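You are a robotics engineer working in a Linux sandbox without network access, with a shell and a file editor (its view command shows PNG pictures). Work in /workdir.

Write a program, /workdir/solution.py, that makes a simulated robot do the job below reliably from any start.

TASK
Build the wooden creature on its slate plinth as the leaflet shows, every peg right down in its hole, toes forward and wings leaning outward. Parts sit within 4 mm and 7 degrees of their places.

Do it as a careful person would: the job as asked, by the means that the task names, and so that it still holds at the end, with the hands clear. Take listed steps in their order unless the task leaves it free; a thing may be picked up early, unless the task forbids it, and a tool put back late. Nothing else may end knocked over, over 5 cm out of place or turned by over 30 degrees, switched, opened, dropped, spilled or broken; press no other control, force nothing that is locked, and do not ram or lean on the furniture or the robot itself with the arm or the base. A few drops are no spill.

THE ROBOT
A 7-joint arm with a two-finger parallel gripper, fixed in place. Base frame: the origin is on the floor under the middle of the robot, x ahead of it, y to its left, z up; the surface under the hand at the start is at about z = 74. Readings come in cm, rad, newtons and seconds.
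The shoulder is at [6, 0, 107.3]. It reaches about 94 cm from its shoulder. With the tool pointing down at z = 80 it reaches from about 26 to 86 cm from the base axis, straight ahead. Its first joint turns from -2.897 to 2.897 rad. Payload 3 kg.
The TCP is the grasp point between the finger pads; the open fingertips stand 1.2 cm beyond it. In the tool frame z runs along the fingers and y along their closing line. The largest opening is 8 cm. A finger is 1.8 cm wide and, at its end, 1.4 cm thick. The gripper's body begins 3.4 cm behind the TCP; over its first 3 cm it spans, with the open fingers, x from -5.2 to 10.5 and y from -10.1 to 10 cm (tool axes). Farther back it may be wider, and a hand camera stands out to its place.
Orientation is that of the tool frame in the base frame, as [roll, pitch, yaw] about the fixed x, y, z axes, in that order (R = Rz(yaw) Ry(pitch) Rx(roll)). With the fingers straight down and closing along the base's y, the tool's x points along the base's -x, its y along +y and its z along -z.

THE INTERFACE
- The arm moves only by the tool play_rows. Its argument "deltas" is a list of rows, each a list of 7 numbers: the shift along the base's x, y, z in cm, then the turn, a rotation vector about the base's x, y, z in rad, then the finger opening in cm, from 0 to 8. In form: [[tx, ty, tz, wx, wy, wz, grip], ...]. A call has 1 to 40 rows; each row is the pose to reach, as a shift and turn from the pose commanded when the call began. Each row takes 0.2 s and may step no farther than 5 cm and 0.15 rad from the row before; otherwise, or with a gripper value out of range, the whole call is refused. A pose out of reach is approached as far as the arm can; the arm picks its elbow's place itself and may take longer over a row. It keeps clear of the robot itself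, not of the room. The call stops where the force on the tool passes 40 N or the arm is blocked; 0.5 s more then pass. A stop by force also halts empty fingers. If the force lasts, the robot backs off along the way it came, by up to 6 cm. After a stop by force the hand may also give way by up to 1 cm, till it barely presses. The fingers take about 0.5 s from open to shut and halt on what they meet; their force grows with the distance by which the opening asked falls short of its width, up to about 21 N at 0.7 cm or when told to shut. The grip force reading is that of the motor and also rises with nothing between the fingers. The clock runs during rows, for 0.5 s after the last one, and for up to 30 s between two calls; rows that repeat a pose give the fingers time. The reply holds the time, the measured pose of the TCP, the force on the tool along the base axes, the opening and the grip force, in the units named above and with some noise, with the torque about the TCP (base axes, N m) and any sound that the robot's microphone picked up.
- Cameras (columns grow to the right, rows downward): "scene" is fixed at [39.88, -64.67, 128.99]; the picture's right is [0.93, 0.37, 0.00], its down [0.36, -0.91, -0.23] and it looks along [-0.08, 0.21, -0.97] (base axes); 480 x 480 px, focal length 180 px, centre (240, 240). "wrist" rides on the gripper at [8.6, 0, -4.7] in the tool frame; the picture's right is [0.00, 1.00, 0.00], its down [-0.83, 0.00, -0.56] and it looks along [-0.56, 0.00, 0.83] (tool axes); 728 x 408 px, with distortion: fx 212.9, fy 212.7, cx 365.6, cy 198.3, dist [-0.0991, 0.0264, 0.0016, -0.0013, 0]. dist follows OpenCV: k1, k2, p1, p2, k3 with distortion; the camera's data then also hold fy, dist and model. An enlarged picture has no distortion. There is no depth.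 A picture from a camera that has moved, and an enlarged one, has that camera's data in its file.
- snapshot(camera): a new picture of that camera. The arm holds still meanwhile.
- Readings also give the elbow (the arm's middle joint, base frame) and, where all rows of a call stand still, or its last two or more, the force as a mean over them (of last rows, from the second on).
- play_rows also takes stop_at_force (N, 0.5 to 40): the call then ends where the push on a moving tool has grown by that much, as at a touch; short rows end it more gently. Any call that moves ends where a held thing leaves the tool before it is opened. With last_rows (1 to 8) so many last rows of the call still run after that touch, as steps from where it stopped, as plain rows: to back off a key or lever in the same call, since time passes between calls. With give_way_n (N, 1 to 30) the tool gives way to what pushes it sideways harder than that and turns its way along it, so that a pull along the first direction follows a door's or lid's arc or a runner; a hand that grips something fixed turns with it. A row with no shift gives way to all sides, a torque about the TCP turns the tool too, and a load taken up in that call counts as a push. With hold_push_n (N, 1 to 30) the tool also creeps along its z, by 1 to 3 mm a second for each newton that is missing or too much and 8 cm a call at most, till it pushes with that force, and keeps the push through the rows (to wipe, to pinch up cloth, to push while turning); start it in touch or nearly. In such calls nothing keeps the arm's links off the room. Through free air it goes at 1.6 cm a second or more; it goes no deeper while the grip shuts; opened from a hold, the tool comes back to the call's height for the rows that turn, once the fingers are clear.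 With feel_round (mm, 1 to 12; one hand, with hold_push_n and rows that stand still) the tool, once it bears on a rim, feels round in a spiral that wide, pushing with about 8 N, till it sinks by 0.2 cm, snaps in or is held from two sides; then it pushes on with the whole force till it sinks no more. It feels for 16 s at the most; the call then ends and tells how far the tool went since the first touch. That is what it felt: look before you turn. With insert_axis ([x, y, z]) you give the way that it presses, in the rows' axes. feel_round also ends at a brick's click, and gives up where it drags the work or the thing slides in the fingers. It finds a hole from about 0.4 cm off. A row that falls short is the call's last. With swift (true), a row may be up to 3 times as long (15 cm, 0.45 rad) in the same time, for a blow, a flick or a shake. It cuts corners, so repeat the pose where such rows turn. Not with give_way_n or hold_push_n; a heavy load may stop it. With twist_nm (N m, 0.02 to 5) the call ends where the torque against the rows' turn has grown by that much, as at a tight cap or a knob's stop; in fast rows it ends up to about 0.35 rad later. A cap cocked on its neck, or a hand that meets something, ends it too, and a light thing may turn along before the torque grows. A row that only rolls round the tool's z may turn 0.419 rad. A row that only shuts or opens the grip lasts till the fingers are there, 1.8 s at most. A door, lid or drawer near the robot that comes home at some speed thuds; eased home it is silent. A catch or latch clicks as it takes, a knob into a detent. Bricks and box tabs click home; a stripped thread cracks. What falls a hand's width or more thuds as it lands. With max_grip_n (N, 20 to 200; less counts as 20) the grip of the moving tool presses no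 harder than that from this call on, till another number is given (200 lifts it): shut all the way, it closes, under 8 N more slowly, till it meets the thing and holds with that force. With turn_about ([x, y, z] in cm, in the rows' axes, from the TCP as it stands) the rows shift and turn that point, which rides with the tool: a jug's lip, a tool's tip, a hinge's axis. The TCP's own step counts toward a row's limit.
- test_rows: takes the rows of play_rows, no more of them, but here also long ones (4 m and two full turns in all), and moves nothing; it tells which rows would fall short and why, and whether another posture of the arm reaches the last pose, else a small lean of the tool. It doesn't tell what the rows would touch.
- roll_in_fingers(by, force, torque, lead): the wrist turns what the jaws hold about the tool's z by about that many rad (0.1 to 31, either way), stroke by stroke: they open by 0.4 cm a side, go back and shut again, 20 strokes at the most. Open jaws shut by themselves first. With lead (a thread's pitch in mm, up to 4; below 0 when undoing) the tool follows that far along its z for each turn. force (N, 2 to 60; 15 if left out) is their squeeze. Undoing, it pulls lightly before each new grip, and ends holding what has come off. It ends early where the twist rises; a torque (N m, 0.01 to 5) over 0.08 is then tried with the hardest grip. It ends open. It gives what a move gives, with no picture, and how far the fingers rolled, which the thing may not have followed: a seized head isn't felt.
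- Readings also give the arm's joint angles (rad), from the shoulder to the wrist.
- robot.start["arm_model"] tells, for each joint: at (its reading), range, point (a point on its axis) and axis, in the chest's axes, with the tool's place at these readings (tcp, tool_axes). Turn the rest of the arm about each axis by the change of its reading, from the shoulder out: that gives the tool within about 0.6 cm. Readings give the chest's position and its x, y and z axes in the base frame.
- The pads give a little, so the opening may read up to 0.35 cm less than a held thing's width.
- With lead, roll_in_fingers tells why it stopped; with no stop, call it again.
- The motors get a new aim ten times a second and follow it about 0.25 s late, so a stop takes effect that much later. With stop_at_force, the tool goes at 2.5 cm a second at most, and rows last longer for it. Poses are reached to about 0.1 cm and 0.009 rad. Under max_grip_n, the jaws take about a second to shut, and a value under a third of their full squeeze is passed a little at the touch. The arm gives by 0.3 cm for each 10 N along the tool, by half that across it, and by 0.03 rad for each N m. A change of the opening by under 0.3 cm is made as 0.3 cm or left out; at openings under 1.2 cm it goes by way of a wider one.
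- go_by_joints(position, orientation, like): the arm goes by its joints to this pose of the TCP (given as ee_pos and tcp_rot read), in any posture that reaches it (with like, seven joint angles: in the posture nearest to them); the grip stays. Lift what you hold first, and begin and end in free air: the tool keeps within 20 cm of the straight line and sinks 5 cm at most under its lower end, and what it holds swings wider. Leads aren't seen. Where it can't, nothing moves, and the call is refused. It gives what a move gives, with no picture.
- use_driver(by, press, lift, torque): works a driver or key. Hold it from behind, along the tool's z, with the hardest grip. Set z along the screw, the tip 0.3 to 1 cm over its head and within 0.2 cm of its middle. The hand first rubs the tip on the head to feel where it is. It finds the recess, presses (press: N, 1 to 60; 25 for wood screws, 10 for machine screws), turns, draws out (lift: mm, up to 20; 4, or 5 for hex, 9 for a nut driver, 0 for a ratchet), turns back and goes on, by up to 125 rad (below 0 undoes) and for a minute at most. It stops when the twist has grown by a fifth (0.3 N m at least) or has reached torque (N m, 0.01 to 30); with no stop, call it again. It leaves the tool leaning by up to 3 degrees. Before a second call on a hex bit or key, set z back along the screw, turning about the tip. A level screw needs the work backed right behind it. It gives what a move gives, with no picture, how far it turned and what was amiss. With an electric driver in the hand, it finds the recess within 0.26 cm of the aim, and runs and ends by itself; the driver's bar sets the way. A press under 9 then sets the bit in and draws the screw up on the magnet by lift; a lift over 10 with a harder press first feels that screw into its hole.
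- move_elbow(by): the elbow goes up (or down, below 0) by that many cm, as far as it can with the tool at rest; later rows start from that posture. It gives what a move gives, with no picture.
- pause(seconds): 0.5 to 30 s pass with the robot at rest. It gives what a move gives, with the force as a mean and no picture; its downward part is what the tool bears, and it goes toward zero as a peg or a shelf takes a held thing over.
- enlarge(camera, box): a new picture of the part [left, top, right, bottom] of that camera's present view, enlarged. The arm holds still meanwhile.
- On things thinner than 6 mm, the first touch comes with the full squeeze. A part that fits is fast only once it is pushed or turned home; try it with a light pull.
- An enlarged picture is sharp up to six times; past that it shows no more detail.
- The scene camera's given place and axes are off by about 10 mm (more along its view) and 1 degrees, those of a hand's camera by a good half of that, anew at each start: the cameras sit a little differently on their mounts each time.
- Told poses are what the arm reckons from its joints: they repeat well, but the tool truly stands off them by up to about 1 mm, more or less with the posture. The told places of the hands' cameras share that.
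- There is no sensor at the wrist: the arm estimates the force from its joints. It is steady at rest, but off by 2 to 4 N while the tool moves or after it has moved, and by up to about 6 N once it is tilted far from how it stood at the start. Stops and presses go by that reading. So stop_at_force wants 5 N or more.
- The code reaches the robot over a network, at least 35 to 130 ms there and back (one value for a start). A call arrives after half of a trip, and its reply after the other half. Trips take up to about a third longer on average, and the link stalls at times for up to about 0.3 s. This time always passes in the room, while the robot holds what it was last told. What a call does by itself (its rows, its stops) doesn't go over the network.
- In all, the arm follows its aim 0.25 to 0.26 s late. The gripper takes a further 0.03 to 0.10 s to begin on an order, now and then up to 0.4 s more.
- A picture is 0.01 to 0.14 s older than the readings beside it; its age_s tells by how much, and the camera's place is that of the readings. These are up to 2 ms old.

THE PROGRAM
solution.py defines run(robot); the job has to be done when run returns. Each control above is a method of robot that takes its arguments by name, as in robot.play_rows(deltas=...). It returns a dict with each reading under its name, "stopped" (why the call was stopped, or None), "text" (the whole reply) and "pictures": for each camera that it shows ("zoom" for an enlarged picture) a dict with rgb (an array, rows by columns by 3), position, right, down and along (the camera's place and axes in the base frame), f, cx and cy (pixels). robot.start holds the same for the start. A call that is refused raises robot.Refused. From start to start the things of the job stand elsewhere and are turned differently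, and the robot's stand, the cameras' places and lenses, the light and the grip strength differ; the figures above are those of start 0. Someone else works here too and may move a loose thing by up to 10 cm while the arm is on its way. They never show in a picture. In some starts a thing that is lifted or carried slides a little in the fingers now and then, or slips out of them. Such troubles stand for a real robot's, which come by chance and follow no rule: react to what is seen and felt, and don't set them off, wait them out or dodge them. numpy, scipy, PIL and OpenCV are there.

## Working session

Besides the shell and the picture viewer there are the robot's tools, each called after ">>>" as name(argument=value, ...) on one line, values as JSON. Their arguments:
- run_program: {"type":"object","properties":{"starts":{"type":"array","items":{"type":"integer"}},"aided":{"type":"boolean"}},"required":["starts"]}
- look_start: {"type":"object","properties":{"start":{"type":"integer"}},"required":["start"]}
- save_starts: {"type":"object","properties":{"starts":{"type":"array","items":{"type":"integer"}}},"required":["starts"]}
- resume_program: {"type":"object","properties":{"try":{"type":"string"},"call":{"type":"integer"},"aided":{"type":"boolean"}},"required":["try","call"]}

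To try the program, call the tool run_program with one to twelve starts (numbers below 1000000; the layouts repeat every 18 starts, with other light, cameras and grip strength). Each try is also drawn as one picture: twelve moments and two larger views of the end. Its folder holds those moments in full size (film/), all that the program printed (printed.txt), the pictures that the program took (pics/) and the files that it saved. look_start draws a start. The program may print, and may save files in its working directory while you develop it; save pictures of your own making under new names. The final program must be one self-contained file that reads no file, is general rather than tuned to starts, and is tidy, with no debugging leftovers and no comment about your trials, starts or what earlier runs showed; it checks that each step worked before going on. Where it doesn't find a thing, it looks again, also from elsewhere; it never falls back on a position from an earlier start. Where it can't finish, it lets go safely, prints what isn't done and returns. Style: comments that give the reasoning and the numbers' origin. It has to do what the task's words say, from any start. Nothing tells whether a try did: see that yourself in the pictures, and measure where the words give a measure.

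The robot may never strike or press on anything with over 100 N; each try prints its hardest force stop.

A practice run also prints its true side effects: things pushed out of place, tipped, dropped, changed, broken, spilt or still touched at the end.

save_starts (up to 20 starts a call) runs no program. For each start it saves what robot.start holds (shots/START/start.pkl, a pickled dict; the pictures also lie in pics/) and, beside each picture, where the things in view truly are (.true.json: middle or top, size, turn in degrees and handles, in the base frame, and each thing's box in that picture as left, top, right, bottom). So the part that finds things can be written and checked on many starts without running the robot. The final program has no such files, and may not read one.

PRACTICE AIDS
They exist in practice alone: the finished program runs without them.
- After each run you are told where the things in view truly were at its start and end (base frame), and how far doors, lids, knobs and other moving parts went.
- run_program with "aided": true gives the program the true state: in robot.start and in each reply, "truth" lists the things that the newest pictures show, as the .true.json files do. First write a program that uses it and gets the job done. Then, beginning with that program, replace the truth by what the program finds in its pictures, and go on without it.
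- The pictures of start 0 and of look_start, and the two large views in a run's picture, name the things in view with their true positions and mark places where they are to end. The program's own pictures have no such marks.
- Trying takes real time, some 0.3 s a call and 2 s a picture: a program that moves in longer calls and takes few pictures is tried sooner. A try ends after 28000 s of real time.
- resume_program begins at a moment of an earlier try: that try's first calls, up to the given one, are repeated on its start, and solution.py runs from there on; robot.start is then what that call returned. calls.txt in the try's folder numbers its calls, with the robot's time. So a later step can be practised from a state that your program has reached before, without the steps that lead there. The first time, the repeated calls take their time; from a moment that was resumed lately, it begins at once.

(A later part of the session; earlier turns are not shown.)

>>> run_program(starts=[233,218,302,304,305,306])

```text
start 233: the program ran to its end; ended at 1224 s after 973 calls; force stops 0; side effects: none; picture: runs/050_start233/film.png
truly, at the start (base frame, cm): slim front leg middle [75.1, 0.4, 75.3], turned 85.0 degrees; slim front leg middle [70.3, 36.1, 75.3], turned -86.0 degrees; big hind leg middle [69.3, -3.0, 78.0], turned 49.0 degrees; big hind leg middle [71.5, 10.2, 78.0], turned -10.0 degrees; creature body middle [56.0, -13.6, 77.1], turned -90.0 degrees; creature neck middle [70.4, 40.9, 75.8], turned -69.0 degrees; plumed tail middle [75.0, -8.8, 79.7], turned -90.0 degrees; red crest middle [65.0, -25.1, 77.1], turned -90.0 degrees; orange crest middle [56.0, -25.6, 76.6], turned -90.0 degrees; left wing middle [72.6, -15.5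, 74.9], turned -34.0 degrees; right wing middle [81.5, 44.8, 75.2], turned -61.0 degrees; yellow ruff middle [56.0, 32.5, 75.9], turned -90.0 degrees; creature head middle [38.8, 32.5, 75.7], turned -122.0 degrees; cream horn middle [49.3, 21.2, 74.7], turned -78.0 degrees; cream horn middle [77.7, 28.1, 75.3], turned -96.0 degrees; slate plinth middle [58.5, 7.0, 75.9], turned -90.0 degrees
truly, at the end (base frame, cm): slim front leg middle [57.0, 11.1, 79.4], turned -90.0 degrees; big hind leg middle [60.0, 3.6, 79.4], turned -90.0 degrees; big hind leg middle [57.0, 3.6, 79.4], turned -89.0 degrees; creature body middle [58.5, 7.0, 84.3], turned -89.0 degrees; creature neck middle [58.5, 12.0, 88.5], turned -90.0 degrees; plumed tail middle [58.6, -0.7, 90.0], turned -89.0 degrees; red crest middle [58.5, 6.2, 87.5], turned -90.0 degrees; orange crest middle [58.5, 4.1, 87.0], turned -89.0 degrees; left wing middle [55.7, 6.3, 89.8], turned -89.0 degrees; right wing middle [61.3, 6.3, 89.8], turned -89.0 degrees; yellow ruff middle [58.5, 12.9, 90.4], turned -90.0 degrees; creature head middle [58.5, 14.3, 92.4], turned -90.0 degrees; cream horn middle [57.4, 12.6, 95.3], turned -35.0 degrees; cream horn middle [59.6, 12.6, 95.3], turned -21.0 degrees; slate plinth middle [58.5, 7.0, 75.9], turned -90.0 degrees; model parts board middle [66.0, 7.0, 75.2], turned -90.0 degrees
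Setback: the body is no longer where it was
The creature is built.
wall 1267 cpu 117 MB 333

start 218: the program ran to its end; ended at 1429 s after 1067 calls; force stops 0; side effects: none; picture: runs/050_start218/film.png
truly, at the start (base frame, cm): slim front leg middle [65.4, 10.1, 75.3], turned 0.0 degrees; slim front leg middle [66.0, 37.8, 75.3], turned -135.0 degrees; big hind leg middle [68.2, 1.3, 78.0], turned -100.0 degrees; big hind leg middle [71.9, -3.9, 78.0], turned 75.0 degrees; creature body middle [56.0, -8.5, 77.1], turned -90.0 degrees; creature neck middle [73.8, 46.4, 75.8], turned -49.0 degrees; plumed tail middle [75.0, -3.8, 79.7], turned -90.0 degrees; red crest middle [65.0, -20.1, 77.1], turned -90.0 degrees; left wing middle [79.9, -12.1, 74.6], turned -168.0 degrees; right wing middle [77.7, 36.7, 75.1], turned 130.0 degrees; yellow ruff middle [56.0, 37.5, 75.9], turned -90.0 degrees; creature head middle [60.5, 26.8, 76.3], turned -78.0 degrees; cream horn middle [50.4, 38.2, 75.1], turned 103.0 degrees; cream horn middle [67.4, 30.6, 75.3], turned -41.0 degrees; folded red t-shirt middle [60.0, -41.4, 77.1], turned -89.0 degrees; folded red t-shirt middle [61.0, -41.0, 75.0], turned -91.0 degrees
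truly, at the end (base frame, cm): slim front leg middle [57.0, 16.1, 79.4], turned -90.0 degrees; creature body middle [58.4, 12.0, 84.3], turned -90.0 degrees; creature neck middle [58.4, 17.1, 88.5], turned -90.0 degrees; plumed tail middle [58.5, 4.3, 90.0], turned -90.0 degrees; red crest middle [58.5, 11.3, 87.5], turned -90.0 degrees; orange crest middle [58.5, 9.2, 87.0], turned -90.0 degrees; left wing middle [55.6, 11.4, 89.8], turned -90.0 degrees; right wing middle [61.3, 11.4, 89.8], turned -90.0 degrees; yellow ruff middle [58.4, 18.0, 90.4], turned -91.0 degrees; creature head middle [58.4, 19.5, 92.4], turned -91.0 degrees; cream horn middle [57.4, 17.8, 95.3], turned 24.0 degrees; cream horn middle [59.5, 17.8, 95.3], turned -145.0 degrees; slate plinth middle [58.5, 12.0, 75.9], turned -90.0 degrees; model parts board middle [66.0, 12.0, 75.2], turned -90.0 degrees; creature leaflet middle [93.5, 17.0, 87.3], turned -90.0 degrees
Setback: the front leg is no longer where it was
Setback: the arm was stopped on its way (stopped in row 18: the held thing left the tool; the commanded pose is now the measured one)
Setback: the arm was stopped on its way (stopped in row 5: the held thing left the tool; the commanded pose is now the measured one)
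The creature is built.
wall 1445 cpu 155 MB 359

start 302: the program ran to its end; ended at 1286 s after 959 calls; force stops 0; side effects: none; picture: runs/050_start302/film.png
truly, at the start (base frame, cm): slim front leg middle [79.8, -2.8, 75.3], turned -100.0 degrees; slim front leg middle [66.8, 24.1, 75.3], turned -100.0 degrees; big hind leg middle [74.0, 6.1, 78.0], turned -166.0 degrees; big hind leg middle [72.9, -0.5, 78.0], turned -54.0 degrees; creature body middle [56.0, -13.5, 77.1], turned -90.0 degrees; creature neck middle [61.7, 27.7, 75.8], turned 89.0 degrees; plumed tail middle [75.0, -8.8, 79.7], turned -90.0 degrees; red crest middle [65.0, -25.1, 77.1], turned -90.0 degrees; orange crest middle [56.0, -25.5, 76.6], turned -90.0 degrees; left wing middle [66.7, -10.1, 75.8], turned 28.0 degrees; right wing middle [80.4, 28.3, 75.3], turned 173.0 degrees; yellow ruff middle [56.0, 32.5, 75.9], turned -90.0 degrees; creature head middle [54.1, 22.0, 76.3], turned -114.0 degrees; cream horn middle [51.9, 45.8, 75.0], turned -5.0 degrees; slate plinth middle [58.5, 7.0, 75.9], turned -90.0 degrees; model parts board middle [66.0, 7.0, 75.2], turned -90.0 degrees
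truly, at the end (base frame, cm): big hind leg middle [59.9, 3.5, 79.4], turned -90.0 degrees; big hind leg middle [56.9, 3.5, 79.4], turned -90.0 degrees; creature body middle [58.4, 7.0, 84.3], turned -90.0 degrees; plumed tail middle [58.4, -0.7, 90.0], turned -90.0 degrees; red crest middle [58.4, 6.2, 87.5], turned -90.0 degrees; orange crest middle [58.4, 4.1, 87.0], turned -90.0 degrees; left wing middle [55.6, 6.2, 89.8], turned -90.0 degrees; right wing middle [61.2, 6.3, 89.8], turned -90.0 degrees; yellow ruff middle [58.5, 13.0, 90.4], turned -89.0 degrees; creature head middle [58.4, 14.4, 92.4], turned -89.0 degrees; cream horn middle [59.5, 12.8, 95.3], turned -142.0 degrees; cream horn middle [57.4, 12.7, 95.3], turned 41.0 degrees; slate plinth middle [58.5, 7.0, 75.9], turned -90.0 degrees; model parts board middle [66.0, 7.0, 75.2], turned -90.0 degrees; creature leaflet middle [93.5, 12.0, 87.3], turned -90.0 degrees
The creature is built.
wall 1363 cpu 122 MB 341

start 304: the program ran to its end; ended at 1350 s after 1030 calls; force stops 0; side effects: none; picture: runs/050_start304/film.png
truly, at the start (base frame, cm): slim front leg middle [44.9, -58.6, 75.3], turned 120.0 degrees; slim front leg middle [69.0, -45.1, 75.3], turned -110.0 degrees; big hind leg middle [54.0, -49.4, 78.0], turned -125.0 degrees; big hind leg middle [41.8, -50.5, 78.0], turned 45.0 degrees; creature body middle [22.9, -56.3, 77.1], turned -135.0 degrees; creature neck middle [77.7, -35.0, 75.8], turned 21.0 degrees; plumed tail middle [39.7, -66.4, 79.7], turned -135.0 degrees; red crest middle [21.1, -70.8, 77.1], turned -135.0 degrees; orange crest middle [14.4, -64.7, 76.6], turned -135.0 degrees; left wing middle [28.6, -73.0, 76.0], turned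 -139.0 degrees; right wing middle [76.0, -23.2, 75.6], turned -29.0 degrees; yellow ruff middle [55.5, -23.7, 75.9], turned -135.0 degrees; creature head middle [37.3, -13.5, 75.7], turned 22.0 degrees; cream horn middle [64.5, -16.4, 75.3], turned 161.0 degrees; cream horn middle [77.6, -29.7, 75.3], turned 37.0 degrees
truly, at the end (base frame, cm): creature body middle [39.2, -43.5, 84.3], turned -135.0 degrees; creature neck middle [42.8, -40.0, 88.5], turned -135.0 degrees; plumed tail middle [33.8, -48.9, 90.0], turned -135.0 degrees; red crest middle [38.7, -44.0, 87.5], turned -135.0 degrees; orange crest middle [37.2, -45.5, 87.0], turned -136.0 degrees; left wing middle [36.7, -42.0, 89.8], turned -135.0 degrees; right wing middle [40.7, -46.0, 89.8], turned -135.0 degrees; yellow ruff middle [43.5, -39.3, 90.4], turned -136.0 degrees; creature head middle [44.5, -38.3, 92.4], turned -135.0 degrees; cream horn middle [44.0, -40.2, 95.3], turned 173.0 degrees; cream horn middle [42.6, -38.7, 95.3], turned -11.0 degrees; slate plinth middle [39.2, -43.4, 75.9], turned -135.0 degrees; model parts board middle [44.5, -48.8, 75.2], turned -135.0 degrees; creature leaflet middle [67.5, -64.7, 87.3], turned -135.0 degrees
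Setback: the arm finds no way in
The creature is built.
wall 1442 cpu 171 MB 351

start 305: the program ran to its end; ended at 2108 s after 1591 calls; force stops 1, the hardest at 40 N; side effects: none; picture: runs/050_start305/film.png
truly, at the start (base frame, cm): slim front leg middle [75.1, 0.4, 75.3], turned 85.0 degrees; slim front leg middle [70.3, 36.1, 75.3], turned -86.0 degrees; big hind leg middle [69.3, -2.9, 78.0], turned 49.0 degrees; big hind leg middle [71.5, 10.2, 78.0], turned -10.0 degrees; creature body middle [56.0, -13.5, 77.1], turned -90.0 degrees; creature neck middle [70.4, 40.9, 75.8], turned -69.0 degrees; plumed tail middle [75.0, -8.8, 79.7], turned -90.0 degrees; red crest middle [65.0, -25.1, 77.1], turned -90.0 degrees; left wing middle [72.6, -15.4, 74.9], turned -34.0 degrees; right wing middle [81.4, 44.9, 75.2], turned -61.0 degrees; yellow ruff middle [56.0, 32.5, 75.9], turned -90.0 degrees; creature head middle [38.7, 32.5, 75.7], turned -122.0 degrees; cream horn middle [49.3, 21.3, 74.7], turned -78.0 degrees; cream horn middle [77.7, 28.1, 75.3], turned -96.0 degrees; folded red t-shirt middle [60.0, -46.4, 77.1], turned -89.0 degrees; folded red t-shirt middle [61.0, -46.0, 75.0], turned -91.0 degrees
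truly, at the end (base frame, cm): slim front leg middle [57.0, 11.2, 79.4], turned -90.0 degrees; slim front leg middle [60.0, 11.2, 79.4], turned -90.0 degrees; big hind leg middle [57.0, 3.6, 79.4], turned -90.0 degrees; creature body middle [58.5, 7.0, 84.3], turned -90.0 degrees; plumed tail middle [58.5, -0.7, 90.0], turned -90.0 degrees; red crest middle [58.5, 6.3, 87.5], turned -90.0 degrees; orange crest middle [58.5, 4.1, 87.0], turned -90.0 degrees; left wing middle [55.6, 6.2, 89.8], turned -90.0 degrees; right wing middle [61.3, 6.3, 89.8], turned -90.0 degrees; yellow ruff middle [58.5, 13.0, 90.4], turned -90.0 degrees; creature head middle [58.5, 14.5, 92.4], turned -90.0 degrees; cream horn middle [59.5, 12.8, 95.3], turned -180.0 degrees; cream horn middle [57.5, 12.8, 95.3], turned 16.0 degrees; slate plinth middle [58.5, 7.1, 75.9], turned -90.0 degrees; model parts board middle [66.0, 7.0, 75.2], turned -90.0 degrees; creature leaflet middle [93.5, 12.0, 87.3], turned -90.0 degrees
Setback: the arm was stopped on its way (stopped in row 17: the held thing left the tool; the commanded pose is now the measured one)
Setback: the hind leg does not go into its hole
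Setback: the hind leg does not go into its hole
Setback: the hind leg does not go into its hole
Setback: the hind leg does not go into its hole
Setback: the arm finds no way in
Setback: the red crest did not come up freely
Setback: the hand was jolted as it closed on the horn
The creature is built.
wall 2153 cpu 246 MB 375

start 306: the program ran to its end; ended at 3102 s after 2002 calls; force stops 0; side effects: none; picture: runs/050_start306/film.png
truly, at the start (base frame, cm): slim front leg middle [61.7, -46.9, 75.3], turned 62.0 degrees; slim front leg middle [72.5, -28.6, 75.3], turned -36.0 degrees; big hind leg middle [44.8, -51.7, 78.0], turned -11.0 degrees; big hind leg middle [53.5, -51.5, 78.0], turned -81.0 degrees; creature body middle [26.5, -52.7, 77.1], turned -135.0 degrees; creature neck middle [73.5, -20.5, 75.8], turned 63.0 degrees; plumed tail middle [43.2, -62.8, 79.7], turned -135.0 degrees; red crest middle [24.7, -67.2, 77.1], turned -135.0 degrees; left wing middle [28.5, -69.9, 74.9], turned 63.0 degrees; right wing middle [82.0, -24.4, 75.1], turned 143.0 degrees; yellow ruff middle [59.0, -20.2, 75.9], turned -135.0 degrees; creature head middle [35.6, -12.4, 75.7], turned -110.0 degrees; cream horn middle [41.0, -25.5, 74.7], turned -20.0 degrees; cream horn middle [64.1, -33.2, 75.3], turned -168.0 degrees; slate plinth middle [42.8, -40.0, 75.9], turned -135.0 degrees; model parts board middle [48.1, -45.3, 75.2], turned -135.0 degrees
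truly, at the end (base frame, cm): creature body middle [42.8, -40.0, 84.3], turned -135.0 degrees; creature neck middle [46.3, -36.4, 88.5], turned -135.0 degrees; plumed tail middle [37.4, -45.4, 90.0], turned -135.0 degrees; red crest middle [42.2, -40.5, 87.5], turned -134.0 degrees; orange crest middle [40.8, -42.0, 87.0], turned -135.0 degrees; left wing middle [40.3, -38.4, 89.8], turned -135.0 degrees; right wing middle [44.3, -42.4, 89.8], turned -135.0 degrees; yellow ruff middle [47.0, -35.8, 90.4], turned -135.0 degrees; creature head middle [48.1, -34.7, 92.4], turned -135.0 degrees; cream horn middle [47.6, -36.6, 95.3], turned -139.0 degrees; cream horn middle [46.1, -35.2, 95.3], turned -33.0 degrees; slate plinth middle [42.8, -40.0, 75.9], turned -135.0 degrees; model parts board middle [48.1, -45.3, 75.2], turned -135.0 degrees; creature leaflet middle [71.0, -61.1, 87.3], turned -135.0 degrees
Setback: the horn is not where it was
Setback: the horn is not where it was
Setback: the horn is not where it was
Setback: the horn is not where it was
Setback: the horn is not where it was
Setback: the horn is not where it was
Setback: the horn is not where it was
Setback: the horn is not where it was
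Setback: the horn is not where it was
Setback: the horn is not where it was
The creature is built.
wall 2953 cpu 770 MB 407
```

```bash
cd /workdir; for s in 233 218 302 304 305 306; do echo "== $s"; grep -A22 "MOVE red crest" runs/050_start$s/log.txt | grep -E "MOVE red|shut|SEAT red|down|felt|TROUBLE|at grasp|before" | cut -c1-150; done
```

```text
== 233
[419] MOVE red crest 4.1 p1 w2.0 g0.8 t11/11 c0.3/0.5 body
[423]   before grasp 0.93 ([0.0, 0.03, -0.01], [-0.003, -0.004, -0.001])
[429]   at grasp ([-0.05, 0.02, -0.06], [-0.001, -0.007, -0.003]) [ 2.   1.3 -0.7]
[430]   shut 1.89 1.95 [ 1.5  0.6 -0.6]
[441]   down ([-0.01, 0.01, 0.03], [0.003, 0.001, 0.001]) [ 0.7 -1.3  3.8] 
[455] SEAT red crest 3 0.8 ([0.02, -0.01, 0.03], [0.0, -0.011, -0.008])
== 218
[350] MOVE red crest 4.1 p1 w2.0 g0.9 t11/12 c0.3/0.5 body
[354]   before grasp 0.94 ([-0.03, -0.02, 0.0], [-0.004, -0.005, 0.0])
[360]   at grasp ([-0.06, 0.01, -0.03], [0.001, 0.003, 0.002]) [-0.1  0.9  0.4]
[361]   shut 1.87 1.95 [0.  0.4 0.4]
[371]   down ([-0.0, -0.01, -0.01], [0.006, -0.005, -0.002]) [0.7 0.3 3.2] 
[383] SEAT red crest 3 0.73 ([0.01, -0.01, 0.06], [-0.009, -0.01, 0.003])
[398]   before grasp 1.0 ([-0.0, -0.03, -0.01], [-0.003, -0.002, -0.013])
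[404]   at grasp ([0.1, -0.01, 0.06], [-0.002, 0.001, -0.002]) [-0.3  1.   0.2]
[405]   shut 0.65 0.68 [0.  0.7 0.3]
== 302
[366] MOVE red crest 4.1 p1 w2.0 g0.8 t11/12 c0.3/0.5 body
[370]   before grasp 0.93 ([-0.01, -0.0, -0.0], [-0.0, -0.006, -0.004])
[376]   at grasp ([0.0, 0.03, 0.03], [-0.001, 0.0, -0.003]) [ 0.1 -0.2 -0.8]
[377]   shut 1.89 1.95 [ 0.2 -1.2 -1.1]
[387]   down ([0.01, 0.02, 0.06], [-0.001, -0.001, 0.004]) [0.5 0.9 2.5] 
[400] SEAT red crest 3 0.79 ([-0.03, -0.07, 0.03], [-0.007, -0.008, -0.005])
[416]   before grasp 0.91 ([-0.02, -0.01, -0.0], [0.005, -0.001, -0.003])
[422]   at grasp ([-0.05, 0.05, 0.02], [-0.007, -0.005, -0.002]) [ 0.1 -0.2  0.4]
[423]   shut 0.63 0.68 [ 2.2 -0.1 -0.2]
== 304
[386] MOVE red crest 4.1 p1 w2.0 g0.9 t9/9 c0.3/0.5 body
[392]   before grasp 0.94 ([-0.03, -0.01, -0.0], [-0.005, -0.001, -0.005])
[398]   at grasp ([0.01, 0.03, 0.03], [0.002, 0.005, -0.001]) [0.2 0.7 1.2]
[399]   shut 1.88 1.95 [0.2 2.2 1.6]
[413]   down ([0.0, -0.02, 0.03], [0.003, 0.004, 0.006]) [-1.   0.5  6. ] 
[427] SEAT red crest 3 0.82 ([-0.01, -0.01, 0.02], [-0.006, -0.012, -0.008])
[440]   before grasp 0.95 ([0.01, -0.02, -0.0], [-0.01, -0.001, 0.013])
== 305
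[881] MOVE red crest 4.1 p1 w2.0 g0.8 t12/11 c0.3/0.5 body
[885]   before grasp 0.94 ([0.0, 0.0, -0.0], [-0.005, -0.001, 0.002])
[888]   at grasp ([0.03, 0.01, -0.02], [-0.002, -0.005, -0.006]) [0.5 1.5 1.1]
[889]   shut 1.88 1.95 [0.6 1.5 1. ]
[893] TROUBLE the red crest did not come up freely
[926] MOVE red crest 5.1 p1 w2.0 g1.0 t18/17 c1.0/0.5 body
[933]   before grasp 0.92 ([-0.01, -0.0, 0.0], [-0.001, -0.004, -0.001])
[939]   at grasp ([-0.02, -0.03, -0.01], [0.003, 0.002, 0.004]) [0.5 1.3 0.1]
[940]   shut 1.88 1.95 [0.5 1.3 0. ]
[951]   down ([-0.01, -0.05, 0.1], [0.001, -0.0, -0.003]) [-2.4  2.3  6.7] 
[965] SEAT red crest 3 0.8 ([0.02, 0.01, 0.03], [-0.001, -0.01, 0.002])
[980]   before grasp 0.98 ([-0.04, 0.02, -0.01], [-0.0, -0.001, -0.004])
[986]   at grasp ([-0.06, 0.06, 0.0], [-0.0, 0.004, 0.008]) [-1.   1.8  1.3]
[987]   shut 0.61 0.68 [1.  1.7 1.4]
== 306
[475] MOVE red crest 4.1 p1 w2.0 g0.9 t12/12 c0.3/0.5 body
[479]   before grasp 0.92 ([-0.03, 0.0, -0.01], [-0.005, 0.002, 0.004])
[485]   at grasp ([-0.01, -0.05, -0.0], [-0.0, -0.004, -0.004]) [ 0.3  0.5 -0.5]
[486]   shut 1.88 1.95 [ 0.   0.6 -0.4]
[497]   down ([-0.02, 0.02, 0.04], [0.002, 0.003, 0.009]) [0.6 0.8 1.8] 
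[511] SEAT red crest 3 0.79 ([-0.04, -0.06, 0.03], [-0.005, -0.004, -0.001])
```

```bash
cd /workdir && grep -n -E "MOVE|TROUBLE|SEAT|SHOVE" runs/050_start305/log.txt | cut -c1-140 | head -60
```

```text
14:[72] MOVE front leg 8.7 p0 w2.4 g1.1 t45/45 c1.0/1.2 holder
33:[112] MOVE front leg 2.9 p1 w1.4 g0.3 t7/8 c0.1/0.1 plinth
55:[157] SEAT front leg 3 1.0 ([0.02, -0.03, 0.0], [-0.0, 0.0, -0.003])
58:[166] MOVE front leg 12.6 p-1 w6.9 g0.9 t23/25 c0.3/0.3 table
69:[191] MOVE front leg 8.6 p0 w2.4 g1.1 t45/45 c0.7/1.2 holder
87:[230] MOVE front leg 3.0 p0 w2.4 g0.4 t2/2 c0.1/0.1 plinth
103:[267] SEAT front leg 3 0.99 ([-0.03, -0.01, 0.02], [0.001, 0.002, -0.005])
106:[276] MOVE hind leg 2.9 p2 w1.4 g0.3 t0/0 c0.1/0.1 plinth
112:[295] TROUBLE the arm was stopped on its way (stopped in row 17: the held thing left the tool; the commanded pose is now the measured on
126:[333] MOVE hind leg 3.6 p4 w1.0 g0.8 t0/0 c0.2/0.1 plinth
151:[368] TROUBLE the hind leg does not go into its hole
171:[417] MOVE hind leg 3.7 p0 w4.1 g0.7 t15/15 c0.2/0.3 plinth
198:[457] TROUBLE the hind leg does not go into its hole
214:[499] MOVE hind leg 3.8 p3 w1.6 g1.1 t8/8 c0.1/0.1 plinth
243:[536] TROUBLE the hind leg does not go into its hole
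261:[582] MOVE hind leg 4.0 p2 w1.4 g0.3 t23/22 c1.0/0.2 plinth
288:[619] TROUBLE the hind leg does not go into its hole
306:[665] MOVE hind leg 5.8 p0 w4.1 g1.4 t38/54 c1.2/0.7 plinth
322:[706] SEAT hind leg 3 0.94 ([0.02, 0.0, 0.03], [-0.001, -0.003, 0.004])
327:[719] MOVE hind leg 12.4 p-1 w1.5 g1.7 t47/50 c1.8/0.8 holder
330:[724] TROUBLE the arm finds no way in
347:[762] MOVE hind leg 13.0 p-1 w1.5 g1.7 t46/51 c1.5/1.6 holder
367:[803] MOVE hind leg 4.5 p3 w1.6 g1.1 t8/8 c0.8/0.1 plinth
379:[833] SEAT hind leg 3 0.94 ([0.04, -0.02, 0.01], [0.007, -0.001, 0.002])
384:[844] MOVE body 2.9 p0 w5.6 g0.3 t0/0 c0.1/0.1 plinth
396:[872] SEAT body 3 0.94 ([-0.05, -0.06, -0.0], [0.0, -0.0, -0.002])
399:[881] MOVE red crest 4.1 p1 w2.0 g0.8 t12/11 c0.3/0.5 body
404:[893] TROUBLE the red crest did not come up freely
413:[926] MOVE red crest 5.1 p1 w2.0 g1.0 t18/17 c1.0/0.5 body
428:[965] SEAT red crest 3 0.8 ([0.02, 0.01, 0.03], [-0.001, -0.01, 0.002])
431:[974] MOVE orange crest 3.3 p0 w0.7 g0.5 t0/0 c0.1/0.2 body
448:[1013] SEAT orange crest 3 0.85 ([-0.02, 0.11, 0.01], [-0.007, -0.008, -0.012])
451:[1022] MOVE tail 4.0 p0 w1.2 g0.8 t15/15 c0.5/0.3 body
465:[1059] SEAT tail 3 0.87 ([0.01, 0.13, 0.05], [-0.004, -0.008, 0.005])
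471:[1071] MOVE neck 4.3 p0 w1.0 g0.6 t38/53 c0.5/0.6 body
492:[1113] SEAT neck 3 0.89 ([-0.01, 0.07, 0.03], [0.003, 0.005, 0.005])
496:[1125] MOVE left wing 12.7 p-1 w4.3 g1.7 t35/43 c0.7/1.1 holder
517:[1163] MOVE left wing 4.8 p1 w0.6 g1.5 t22/22 c0.5/0.3 body
536:[1210] SEAT left wing 3 0.88 ([-0.06, 0.08, 0.06], [-0.028, -0.029, -0.001])
543:[1226] MOVE right wing 11.3 p-1 w4.3 g1.0 t34/40 c1.2/0.6 table
555:[1255] MOVE right wing 6.0 p3 w4.2 g1.7 t53/53 c0.8/0.9 body
569:[1286] SEAT right wing 3 0.9 ([-0.0, 0.07, 0.04], [0.027, -0.003, 0.001])
572:[1295] MOVE ruff 3.3 p0 w5.2 g0.6 t0/0 c0.1/0.1 neck
586:[1327] SEAT ruff 3 0.98 ([-0.04, 0.06, 0.01], [-0.004, -0.002, -0.001])
591:[1340] MOVE head 3.0 p0 w3.8 g0.3 t0/0 c0.1/0.1 neck
604:[1374] SEAT head 3 0.96 ([0.03, 0.01, -0.01], [-0.007, 0.009, 0.007])
608:[1386] MOVE horn 5.8 p0 w1.5 g1.1 t9/83 c0.4/1.8 head
623:[1419] SEAT horn 3 0.99 ([0.04, 0.13, -0.01], [-0.019, 0.004, 0.002])
626:[1428] MOVE horn 15.3 p-1 w1.2 g3.1 t47/44 c0.9/1.5 holder
631:[1440] TROUBLE the hand was jolted as it closed on the horn
651:[1481] MOVE horn 16.8 p-1 w4.8 g0.9 t0/1 c0.4/0.4 table
665:[1512] MOVE horn 12.5 p-1 w1.5 g1.1 t23/67 c1.2/2.5 holder
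685:[1547] MOVE horn 3.8 p0 w1.5 g0.9 t0/1 c0.2/0.2 head
704:[1582] SEAT horn 3 0.91 ([0.16, 0.0, 0.02], [0.001, 0.025, 0.004])
```

```bash
cd /workdir && sed -n 104,325p runs/050_start305/log.txt | cut -c1-170
```

```text
[276] inspect [71.6 10.3 78.1] 3 [('hind leg', 0.93)]
[276]   moved by ([0.02, -0.01, -0.02], [-0.0, -0.001, 0.002]) [71.57 10.3  78.06]
[276] MOVE hind leg 2.9 p2 w1.4 g0.3 t0/0 c0.1/0.1 plinth
[281]     elbow [0.53 0.43 0.  ] [0.03 0.  ] 
[284]   before grasp 0.99 ([-0.02, 0.01, -0.01], [-0.003, -0.001, 0.002])
[290]   at grasp ([0.01, 0.07, -0.02], [0.006, -0.004, 0.002]) [-1.   2.7  1.4]
[291]   shut 1.35 1.4 [-1.3  2.5  1.4]
[293]   in hand 0.96 ([-0.07, 0.04, -0.03], [0.006, 0.004, -0.003]) 1.35
[295] TROUBLE the arm was stopped on its way (stopped in row 17: the held thing left the tool; the commanded pose is now the measured one)
[302]     elbow [0.26 0.26 0.04] [0.01 0.  ] 
[306]   slid [(0.78, [-0.01, -0.04], 0.001), (0.78, [-0.01, -0.04], 0.001), (0.42, [-0.05, 2.86], 0.023), (0.36, [0.01, -3.04], 0.001), (0.17, [-7.05, 0.09], -0.048)]
[306] FOLLOW plinth 0.05
[306]   slid [(0.87, [-0.01, -0.06], 0.0), (0.87, [-0.01, -0.06], 0.0), (0.46, [3.14, -0.08], -0.003), (0.46, [-2.54, -0.04], 0.0), (0.37, [-4.65, -0.07], -0.003)]
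[306] FOLLOW board 0.14
[309]     elbow [0.3  0.31 0.02] [0.05 0.  ] 
[313]     elbow [0.43 0.43 0.04] [0.03 0.  ] 
[314] searched, lacking []
[317]     elbow [0.44 0.18 0.02] [0.03 0.  ] 
[324] review front leg 0.97 ([-0.01, 0.01, -0.01], [-0.001, 0.0, -0.006])
[324] review front leg 0.94 ([0.0, -0.01, -0.03], [-0.0, 0.0, 0.011])
[333] inspect [69.4 -2.8 78.1] 3 [('hind leg', 0.93)]
[333]   moved by ([-0.0, -0.01, -0.06], [-0.001, -0.008, -0.004]) [69.38 -2.82 78.03]
[333] MOVE hind leg 3.6 p4 w1.0 g0.8 t0/0 c0.2/0.1 plinth
[337]   before grasp 0.96 ([0.02, -0.01, 0.01], [0.002, -0.0, 0.006])
[343]   at grasp ([-0.01, -0.02, -0.05], [-0.003, -0.006, -0.001]) [-1.2  1.2  0.9]
[344]   shut 0.9 1.0 [-1.1  1.   1. ]
[346]   in hand 1.0 ([0.01, -0.0, -0.06], [0.001, 0.001, -0.002]) 0.9
[349]   in hand 0.98 ([0.01, 0.03, -0.02], [0.01, 0.006, 0.005]) 0.9
[349]   bearer 1.0 ([-0.01, -0.01, -0.01], [0.001, -0.001, -0.0])
[350]   down ([0.04, -0.24, 2.59], [0.0, -0.006, -0.003]) [0.  1.8 1.2] stopped in row 3: the force on
[351]   in hand 0.98 ([-0.01, -0.05, -0.01], [0.013, -0.0, -0.007]) 0.9
[351]   seen ([0.03, -0.11, 2.6], [0.013, -0.005, 0.003])
[354]   in hand 0.99 ([0.01, 0.06, 0.01], [-0.004, -0.004, 0.01]) 0.9
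[354]   bearer 1.0 ([-0.01, -0.04, -0.02], [0.001, -0.001, -0.0])
[355]   down ([-0.01, -0.09, 2.6], [-0.002, 0.003, -0.007]) [-1.1  1.8  3.3] stopped in row 3: the force on
[356]   in hand 1.0 ([-0.01, 0.01, -0.01], [0.01, 0.002, -0.001]) 0.92
[356]   seen ([-0.01, -0.03, 2.62], [0.008, 0.002, -0.005])
[359]   in hand 0.99 ([0.03, 0.01, 0.01], [-0.0, 0.002, -0.001]) 0.92
[359]   bearer 1.0 ([0.0, -0.01, -0.03], [0.001, -0.001, -0.0])
[360]   down ([0.03, -0.1, 2.61], [0.0, -0.001, -0.004]) [-1.1  1.1  1.2] stopped in row 3: the force on
[361]   in hand 0.99 ([-0.0, 0.01, -0.0], [-0.001, -0.0, -0.001]) 0.92
[361]   seen ([0.03, -0.12, 2.61], [-0.001, -0.001, -0.002])
[364]   in hand 0.99 ([-0.01, -0.01, -0.03], [-0.0, -0.002, -0.002]) 0.92
[364]   bearer 1.0 ([-0.01, -0.01, -0.02], [0.001, -0.001, -0.0])
[365]   down ([-0.01, -0.06, 2.61], [0.0, -0.0, -0.0]) [-1.2  1.9  1.7] stopped in row 3: the force on
[366]   in hand 0.99 ([0.02, 0.01, 0.01], [0.005, 0.001, 0.001]) 0.92
[366]   seen ([0.01, -0.04, 2.6], [0.005, -0.002, -0.002])
[368] TROUBLE the hind leg does not go into its hole
[373]   opened 2.71 [-1.4  0.8  2.3]
[377]     by way out
[380]     by joints
[381]     bend 0
[386]   slid [(0.78, [0.02, -0.02], -0.0), (0.78, [0.02, -0.02], -0.0), (0.44, [-0.03, 2.87], 0.024), (0.4, [0.03, -3.03], -0.0), (0.25, [-4.33, 2.73], 0.005)]
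[386] FOLLOW plinth 0.04
[386]   slid [(0.8, [0.01, -0.03], -0.0), (0.8, [0.01, -0.03], -0.0), (0.32, [3.58, -0.04], -0.003), (0.33, [6.09, -0.06], -0.003), (0.08, [0.14, -2.37], 0.0)]
[386] FOLLOW board 0.19
[387]     by way out
[390]     by joints
[391]     bend 0
[396] searched, lacking []
[399]     elbow [0.34 0.34 0.  ] [0.04 0.  ] 
[406]     elbow [0.38 0.38 0.08] [0.02 0.  ] 
[407] review front leg 0.97 ([0.02, 0.0, 0.01], [-0.003, -0.003, -0.002])
[407] review front leg 0.95 ([0.03, -0.01, -0.02], [-0.0, -0.002, 0.008])
[416]     elbow [0.32 0.32 0.1 ] [0.04 0.  ] 
[417] inspect [ 38.6 -24.7  77.5] 3 [('hind leg', 0.86)]
[417]   moved by ([0.02, 0.03, -0.02], [-0.042, 0.007, 0.004]) [ 38.54 -24.6   77.45]
[417] MOVE hind leg 3.7 p0 w4.1 g0.7 t15/15 c0.2/0.3 plinth
[421]     elbow [0.5  0.5  0.25] [0.02 0.  ] 
[423]   before grasp 0.97 ([0.0, -0.01, -0.0], [0.001, 0.001, -0.001])
[429]   at grasp ([0.0, 0.04, -0.02], [0.0, -0.005, 0.004]) [-1.   1.4  0.2]
[430]   shut 3.96 4.06 [-1.   1.5  0.3]
[432]   in hand 0.98 ([-0.01, 0.05, 0.01], [0.008, 0.006, -0.0]) 3.96
[435]     elbow [0.82 0.62 0.23] [0.02 0.  ] 
[438]   in hand 0.98 ([-0.0, -0.0, -0.09], [-0.002, 0.019, 0.002]) 3.96
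[438]   bearer 0.94 ([0.02, -0.04, -0.0], [-0.001, 0.001, -0.0])
[439]   down ([-0.16, -0.02, 2.59], [0.011, -0.002, 0.004]) [-1.2  1.7  1.8] stopped in row 3: the force on
[440]   in hand 0.98 ([0.01, -0.01, -0.05], [-0.012, 0.04, 0.0]) 3.94
[440]   seen ([-0.14, 0.14, 2.65], [0.051, -0.014, 0.011])
[443]   in hand 0.97 ([-0.0, -0.01, -0.02], [-0.003, 0.008, -0.001]) 3.94
[443]   bearer 0.88 ([0.01, -0.01, -0.02], [-0.0, 0.001, 0.0])
[444]   down ([-0.09, 0.03, 2.64], [0.009, -0.003, 0.002]) [-1.1  1.3  0.8] stopped in row 3: the force on
[445]   in hand 0.98 ([0.0, 0.04, 0.01], [-0.003, 0.001, -0.003]) 3.94
[445]   seen ([-0.04, 0.03, 2.63], [0.01, -0.006, 0.006])
[448]   in hand 0.98 ([-0.01, -0.04, -0.02], [0.003, 0.005, 0.001]) 3.94
[448]   bearer 0.9 ([-0.0, -0.02, 0.01], [-0.0, 0.001, 0.0])
[449]   down ([-0.12, -0.1, 2.63], [-0.001, 0.002, -0.003]) [-0.1  1.1  1.1] stopped in row 3: the force on
[450]   in hand 0.98 ([-0.02, 0.01, 0.0], [-0.001, -0.0, -0.0]) 3.94
[450]   seen ([-0.11, -0.12, 2.63], [-0.002, 0.001, -0.003])
[453]   in hand 0.98 ([0.0, -0.0, 0.03], [0.0, -0.001, -0.0]) 3.94
[453]   bearer 0.93 ([-0.0, -0.04, 0.0], [-0.0, 0.001, -0.0])
[454]   down ([-0.08, -0.07, 2.59], [0.008, -0.004, 0.006]) [-1.1  2.   2.8] stopped in row 3: the force on
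[455]   in hand 0.97 ([0.03, 0.02, -0.02], [-0.003, 0.011, -0.001]) 3.94
[455]   seen ([-0.05, -0.0, 2.62], [0.019, -0.006, 0.009])
[457] TROUBLE the hind leg does not go into its hole
[462]   opened 5.65 [-2.3  2.   1.8]
[471]     elbow [0.76 0.75 0.41] [0.02 0.  ] 
[472]   slid [(0.87, [-0.01, 0.01], 0.001), (0.87, [-0.01, 0.01], 0.001), (0.43, [-0.04, 2.88], 0.018), (0.38, [0.01, -2.99], -0.0), (0.26, [2.93, 0.0], 0.003)]
[472] FOLLOW plinth 0.02
[472]   slid [(0.86, [-0.03, 0.02], 0.0), (0.86, [-0.03, 0.02], 0.0), (0.21, [0.35, 0.8], -0.054), (0.41, [-2.57, 0.04], 0.001), (0.15, [0.27, -1.78], -0.055)]
[472] FOLLOW board 0.08
[478]   forgets hind leg [ 38.5 -25.   77.5]
[478] searched, lacking []
[481]     elbow [0.38 0.38 0.  ] [0.04 0.  ] 
[488]     elbow [0.41 0.41 0.09] [0.07 0.  ] 
[489] review front leg 0.96 ([0.01, 0.01, 0.01], [-0.001, -0.002, 0.001])
[489] review front leg 0.95 ([0.03, -0.01, -0.01], [-0.0, -0.002, 0.008])
[498]     elbow [0.12 0.12 0.04] [0.03 0.  ] 
[499] inspect [ 38.2 -25.7  77.5] 3 [('hind leg', 0.86)]
[499]   moved by ([-0.02, 0.05, 0.0], [0.01, 0.002, 0.0]) [ 38.18 -25.68  77.46]
[499] MOVE hind leg 3.8 p3 w1.6 g1.1 t8/8 c0.1/0.1 plinth
[504]     elbow [0.6  0.6  0.34] [0.01 0.  ] 
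[506]   before grasp 0.95 ([-0.03, -0.02, 0.0], [-0.006, -0.003, -0.002])
[508]   at grasp ([0.02, -0.01, -0.03], [0.007, 0.001, 0.007]) [-0.3  1.4  2.1]
[509]   shut 1.5 1.6 [-0.3  1.4  2.3]
[511]   in hand 0.97 ([0.01, 0.03, -0.0], [-0.014, 0.002, 0.0]) 1.5
[514]     elbow [0.93 0.74 0.31] [0.03 0.01] 
[517]   in hand 0.96 ([-0.01, -0.02, -0.05], [0.008, -0.023, -0.004]) 1.5
[517]   bearer 1.0 ([-0.01, -0.02, -0.02], [0.001, -0.002, -0.0])
[518]   down ([0.08, -0.1, 2.55], [0.008, -0.0, 0.005]) [-0.6  2.5  5.6] stopped in row 3: the force on
[519]   in hand 0.96 ([-0.0, -0.0, -0.05], [0.006, -0.039, -0.003]) 1.5
[519]   seen ([0.11, 0.13, 2.61], [0.047, -0.007, 0.007])
[522]   in hand 0.95 ([0.04, -0.01, -0.0], [0.01, -0.039, -0.001]) 1.5
[522]   bearer 1.0 ([0.01, -0.01, 0.02], [0.004, -0.002, -0.003])
[523]   down ([0.11, 0.03, 2.55], [0.032, -0.014, -0.001]) [-0.2  1.7  1.9] stopped in row 3: the force on
[524]   in hand 0.92 ([0.02, 0.02, -0.03], [0.0, -0.023, -0.0]) 1.5
[524]   seen ([0.09, 0.15, 2.59], [0.055, -0.015, -0.001])
[527]   in hand 0.9 ([0.03, -0.0, -0.01], [-0.005, -0.023, 0.002]) 1.5
[527]   slid? 0.91 ([0.07, -0.01, -0.04], [-0.007, -0.027, 0.004]) 
[527]   bearer 1.0 ([-0.0, -0.01, -0.02], [0.001, -0.002, -0.0])
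[528]   down ([0.01, 0.07, 2.62], [0.025, -0.0, -0.005]) [-1.   0.9  2.3] stopped in row 3: the force on
[529]   in hand 0.93 ([0.03, 0.01, 0.01], [-0.005, -0.007, 0.001]) 1.5
[529]   seen ([-0.02, 0.08, 2.61], [0.032, 0.005, -0.007])
[532]   in hand 0.9 ([-0.0, -0.0, -0.05], [0.002, 0.001, 0.0]) 1.5
[532]   bearer 0.99 ([-0.02, -0.03, -0.02], [0.001, -0.002, -0.0])
[533]   down ([0.03, -0.03, 2.63], [0.004, -0.002, 0.001]) [-1.   1.1  1. ] stopped in row 3: the force on
[534]   in hand 0.89 ([0.02, -0.01, 0.03], [-0.001, -0.001, 0.001]) 1.5
[534]   slid? 0.9 ([0.02, -0.01, 0.03], [-0.002, -0.001, 0.001]) 
[534]   seen ([0.03, -0.05, 2.6], [0.005, -0.001, -0.0])
[536] TROUBLE the hind leg does not go into its hole
[541]   opened 3.19 [-1.5  1.2  0.1]
[547]     elbow [0.66 0.42 0.01] [0.05 0.  ] 
[551]     elbow [ 0.53  0.17 -0.01] [0.03 0.  ] 
[552]   slid [(0.8, [0.03, -0.02], 0.001), (0.8, [0.03, -0.02], 0.001), (0.45, [-0.02, 2.87], 0.023), (0.4, [0.04, -3.02], 0.001), (0.25, [-3.54, 2.76], 0.003)]
[552] FOLLOW plinth 0.04
[552]   slid [(0.8, [0.02, -0.02], -0.0), (0.8, [0.02, -0.02], -0.0), (0.3, [-4.73, 0.04], -0.0), (0.32, [3.54, 0.0], -0.002), (0.09, [0.15, -2.32], 0.002)]
[552] FOLLOW board 0.15
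[553]     by way out
[556]     by joints
[557]     bend 0
[562] searched, lacking []
[565]     elbow [ 0.33  0.34 -0.  ] [0.03 0.  ] 
[572]     elbow [0.37 0.37 0.08] [0.03 0.  ] 
[573] review front leg 0.97 ([-0.0, -0.01, -0.0], [-0.002, -0.001, -0.003])
[573] review front leg 0.95 ([0.01, -0.03, -0.03], [0.0, -0.001, 0.008])
[582] inspect [ 38.6 -24.8  77.5] 3 [('hind leg', 0.86)]
[582]   moved by ([0.05, 0.08, -0.11], [-0.011, 0.002, 0.001]) [ 38.52 -24.7   77.44]
[582] MOVE hind leg 4.0 p2 w1.4 g0.3 t23/22 c1.0/0.2 plinth
[586]     elbow [0.96 0.96 0.58] [0.01 0.  ] 
[589]   before grasp 0.99 ([-0.03, 0.01, 0.01], [-0.003, 0.003, -0.003])
[591]   at grasp ([-0.01, 0.02, -0.01], [0.003, -0.001, -0.0]) [-0.3 -0.1  0.2]
[592]   shut 1.4 1.4 [-0.2  1.   0.6]
[594]   in hand 0.97 ([-0.05, 0.01, -0.04], [-0.003, -0.001, 0.001]) 1.4
[597]     elbow [1.05 0.55 0.35] [0.01 0.  ] 
[600]   in hand 0.97 ([0.0, -0.0, -0.04], [0.001, 0.005, -0.001]) 1.4
[600]   bearer 0.98 ([-0.01, -0.03, 0.01], [-0.001, -0.002, -0.001])
[601]   down ([-0.16, -0.11, 2.58], [0.004, 0.006, 0.003]) [0.2 1.7 5.3] stopped in row 3: the force on
[602]   in hand 0.98 ([-0.03, 0.03, -0.01], [-0.003, -0.003, 0.004]) 1.4
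[602]   seen ([-0.11, -0.06, 2.61], [0.008, 0.002, 0.001])
[605]   in hand 0.97 ([0.0, -0.02, -0.02], [0.003, 0.004, -0.006]) 1.4
[605]   bearer 1.0 ([-0.02, -0.03, -0.0], [-0.001, -0.002, -0.001])
[606]   down ([-0.08, -0.05, 2.63], [-0.003, 0.003, 0.006]) [0.6 1.5 3.1] stopped in row 3: the force on
[607]   in hand 0.97 ([0.01, -0.01, 0.01], [-0.001, -0.001, -0.0]) 1.4
[607]   seen ([-0.08, -0.06, 2.62], [-0.003, 0.002, 0.007])
[610]   in hand 0.98 ([0.01, 0.02, -0.01], [0.001, 0.004, 0.005]) 1.4
[610]   bearer 0.99 ([-0.0, -0.03, 0.0], [-0.001, -0.002, -0.0])
[611]   down ([-0.1, -0.14, 2.64], [-0.005, -0.003, -0.009]) [-0.5  1.1  1.5] stopped in row 3: the force on
[612]   in hand 0.95 ([-0.01, 0.02, 0.03], [0.003, -0.007, -0.0]) 1.4
[612]   seen ([-0.05, -0.14, 2.62], [-0.007, -0.01, -0.009])
[615]   in hand 0.96 ([0.01, -0.01, -0.02], [-0.0, 0.005, -0.002]) 1.4
[615]   bearer 0.98 ([-0.01, -0.02, -0.0], [-0.001, -0.002, -0.0])
[616]   down ([-0.06, -0.09, 2.63], [-0.001, 0.005, 0.003]) [-0.5  1.5  1.5] stopped in row 3: the force on
[617]   in hand 0.98 ([0.0, 0.0, 0.01], [-0.0, -0.002, -0.0]) 1.4
[617]   seen ([-0.04, -0.09, 2.62], [-0.001, 0.002, 0.003])
[619] TROUBLE the hind leg does not go into its hole
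[624]   opened 3.19 [-1.5  1.   0.2]
[633]     elbow [0.9  0.9  0.65] [0.04 0.  ] 
[636]   slid [(0.82, [-0.0, -0.07], 0.001), (0.82, [-0.0, -0.07], 0.001), (0.44, [-0.05, 2.82], 0.021), (0.36, [0.01, -3.07], -0.0), (0.16, [-7.02, -0.01], -0.043)]
[636] FOLLOW plinth 0.08
[636]   slid [(0.88, [0.01, -0.07], -0.001), (0.88, [0.01, -0.07], -0.001), (0.4, [3.4, -0.07], -0.003), (0.43, [-2.52, -0.06], -0.001), (0.35, [-4.69, -0.07], -0.003)]
[636] FOLLOW board 0.13
[642]   forgets hind leg [ 38.2 -25.3  77.5]
[642] searched, lacking []
[645]     elbow [0.51 0.36 0.  ] [0.04 0.  ] 
[652]     elbow [0.4  0.4  0.09] [0.02 0.  ] 
[653] review front leg 0.96 ([-0.01, -0.02, 0.02], [-0.002, 0.001, -0.005])
[653] review front leg 0.95 ([0.0, -0.03, -0.0], [-0.001, 0.0, 0.008])
[656]     elbow [0.32 0.32 0.04] [0.04 0.  ] 
[660]     elbow [0.29 0.29 0.1 ] [0.02 0.  ] 
[664]     elbow [0.42 0.07 0.03] [0.08 0.  ] 
[665] inspect [55.1  3.8 77.9] 3 [('hind leg', 0.97)]
[665]   moved by ([-0.05, 0.01, -0.0], [0.003, 0.01, 0.004]) [55.12  3.77 77.92]
[665] MOVE hind leg 5.8 p0 w4.1 g1.4 t38/54 c1.2/0.7 plinth
[666]     by way out
[670]     elbow [-0.12 -0.12 -0.14] [0.03 0.  ] 
[673]   before grasp 0.89 ([-0.0, 0.01, 0.02], [0.001, -0.001, -0.003])
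[679]   at grasp ([0.02, -0.02, 0.05], [-0.004, -0.006, -0.005]) [0.8 0.5 0.9]
[680]   shut 3.94 4.06 [1.1 1.4 0.6]
[682]   in hand 1.0 ([-0.01, 0.01, 0.07], [0.005, 0.004, 0.001]) 3.94
[685]     elbow [-0.26 -0.26  0.01] [0.01 0.  ] 
[688]   in hand 1.0 ([0.02, 0.06, 0.02], [0.002, 0.002, 0.005]) 3.94
[688]   bearer 1.0 ([0.02, -0.01, 0.02], [-0.0, 0.0, 0.001])
[690]   over hole ([-0.02, 0.01, 1.47], [-0.005, 0.004, 0.003]) [-0.5  3.7 -0.3]
[691]   down ([-0.0, 0.0, 0.08], [-0.003, 0.002, 0.003]) [-1.1  3.   2.4] 
[692]   in hand 1.0 ([-0.06, -0.01, 0.01], [0.001, 0.0, -0.002]) 3.94
[692]   seen ([-0.0, -0.03, 0.03], [-0.003, 0.001, 0.005])
[693]   opened 5.64 [-0.7  3.4 -0.2]
[697]     elbow [-0.39 -0.19 -0.  ] [0.04 0.  ] 
[706] SEAT hind leg 3 0.94 ([0.02, 0.0, 0.03], [-0.001, -0.003, 0.004])
[709]     elbow [-0.4  -0.4  -0.12] [0.05 0.  ] 
[718]     elbow [-0.29 -0.29 -0.06] [0.02 0.  ] 
[719] inspect [ 40.  -23.3  76. ] 3 [('hind leg', 0.92)]
```

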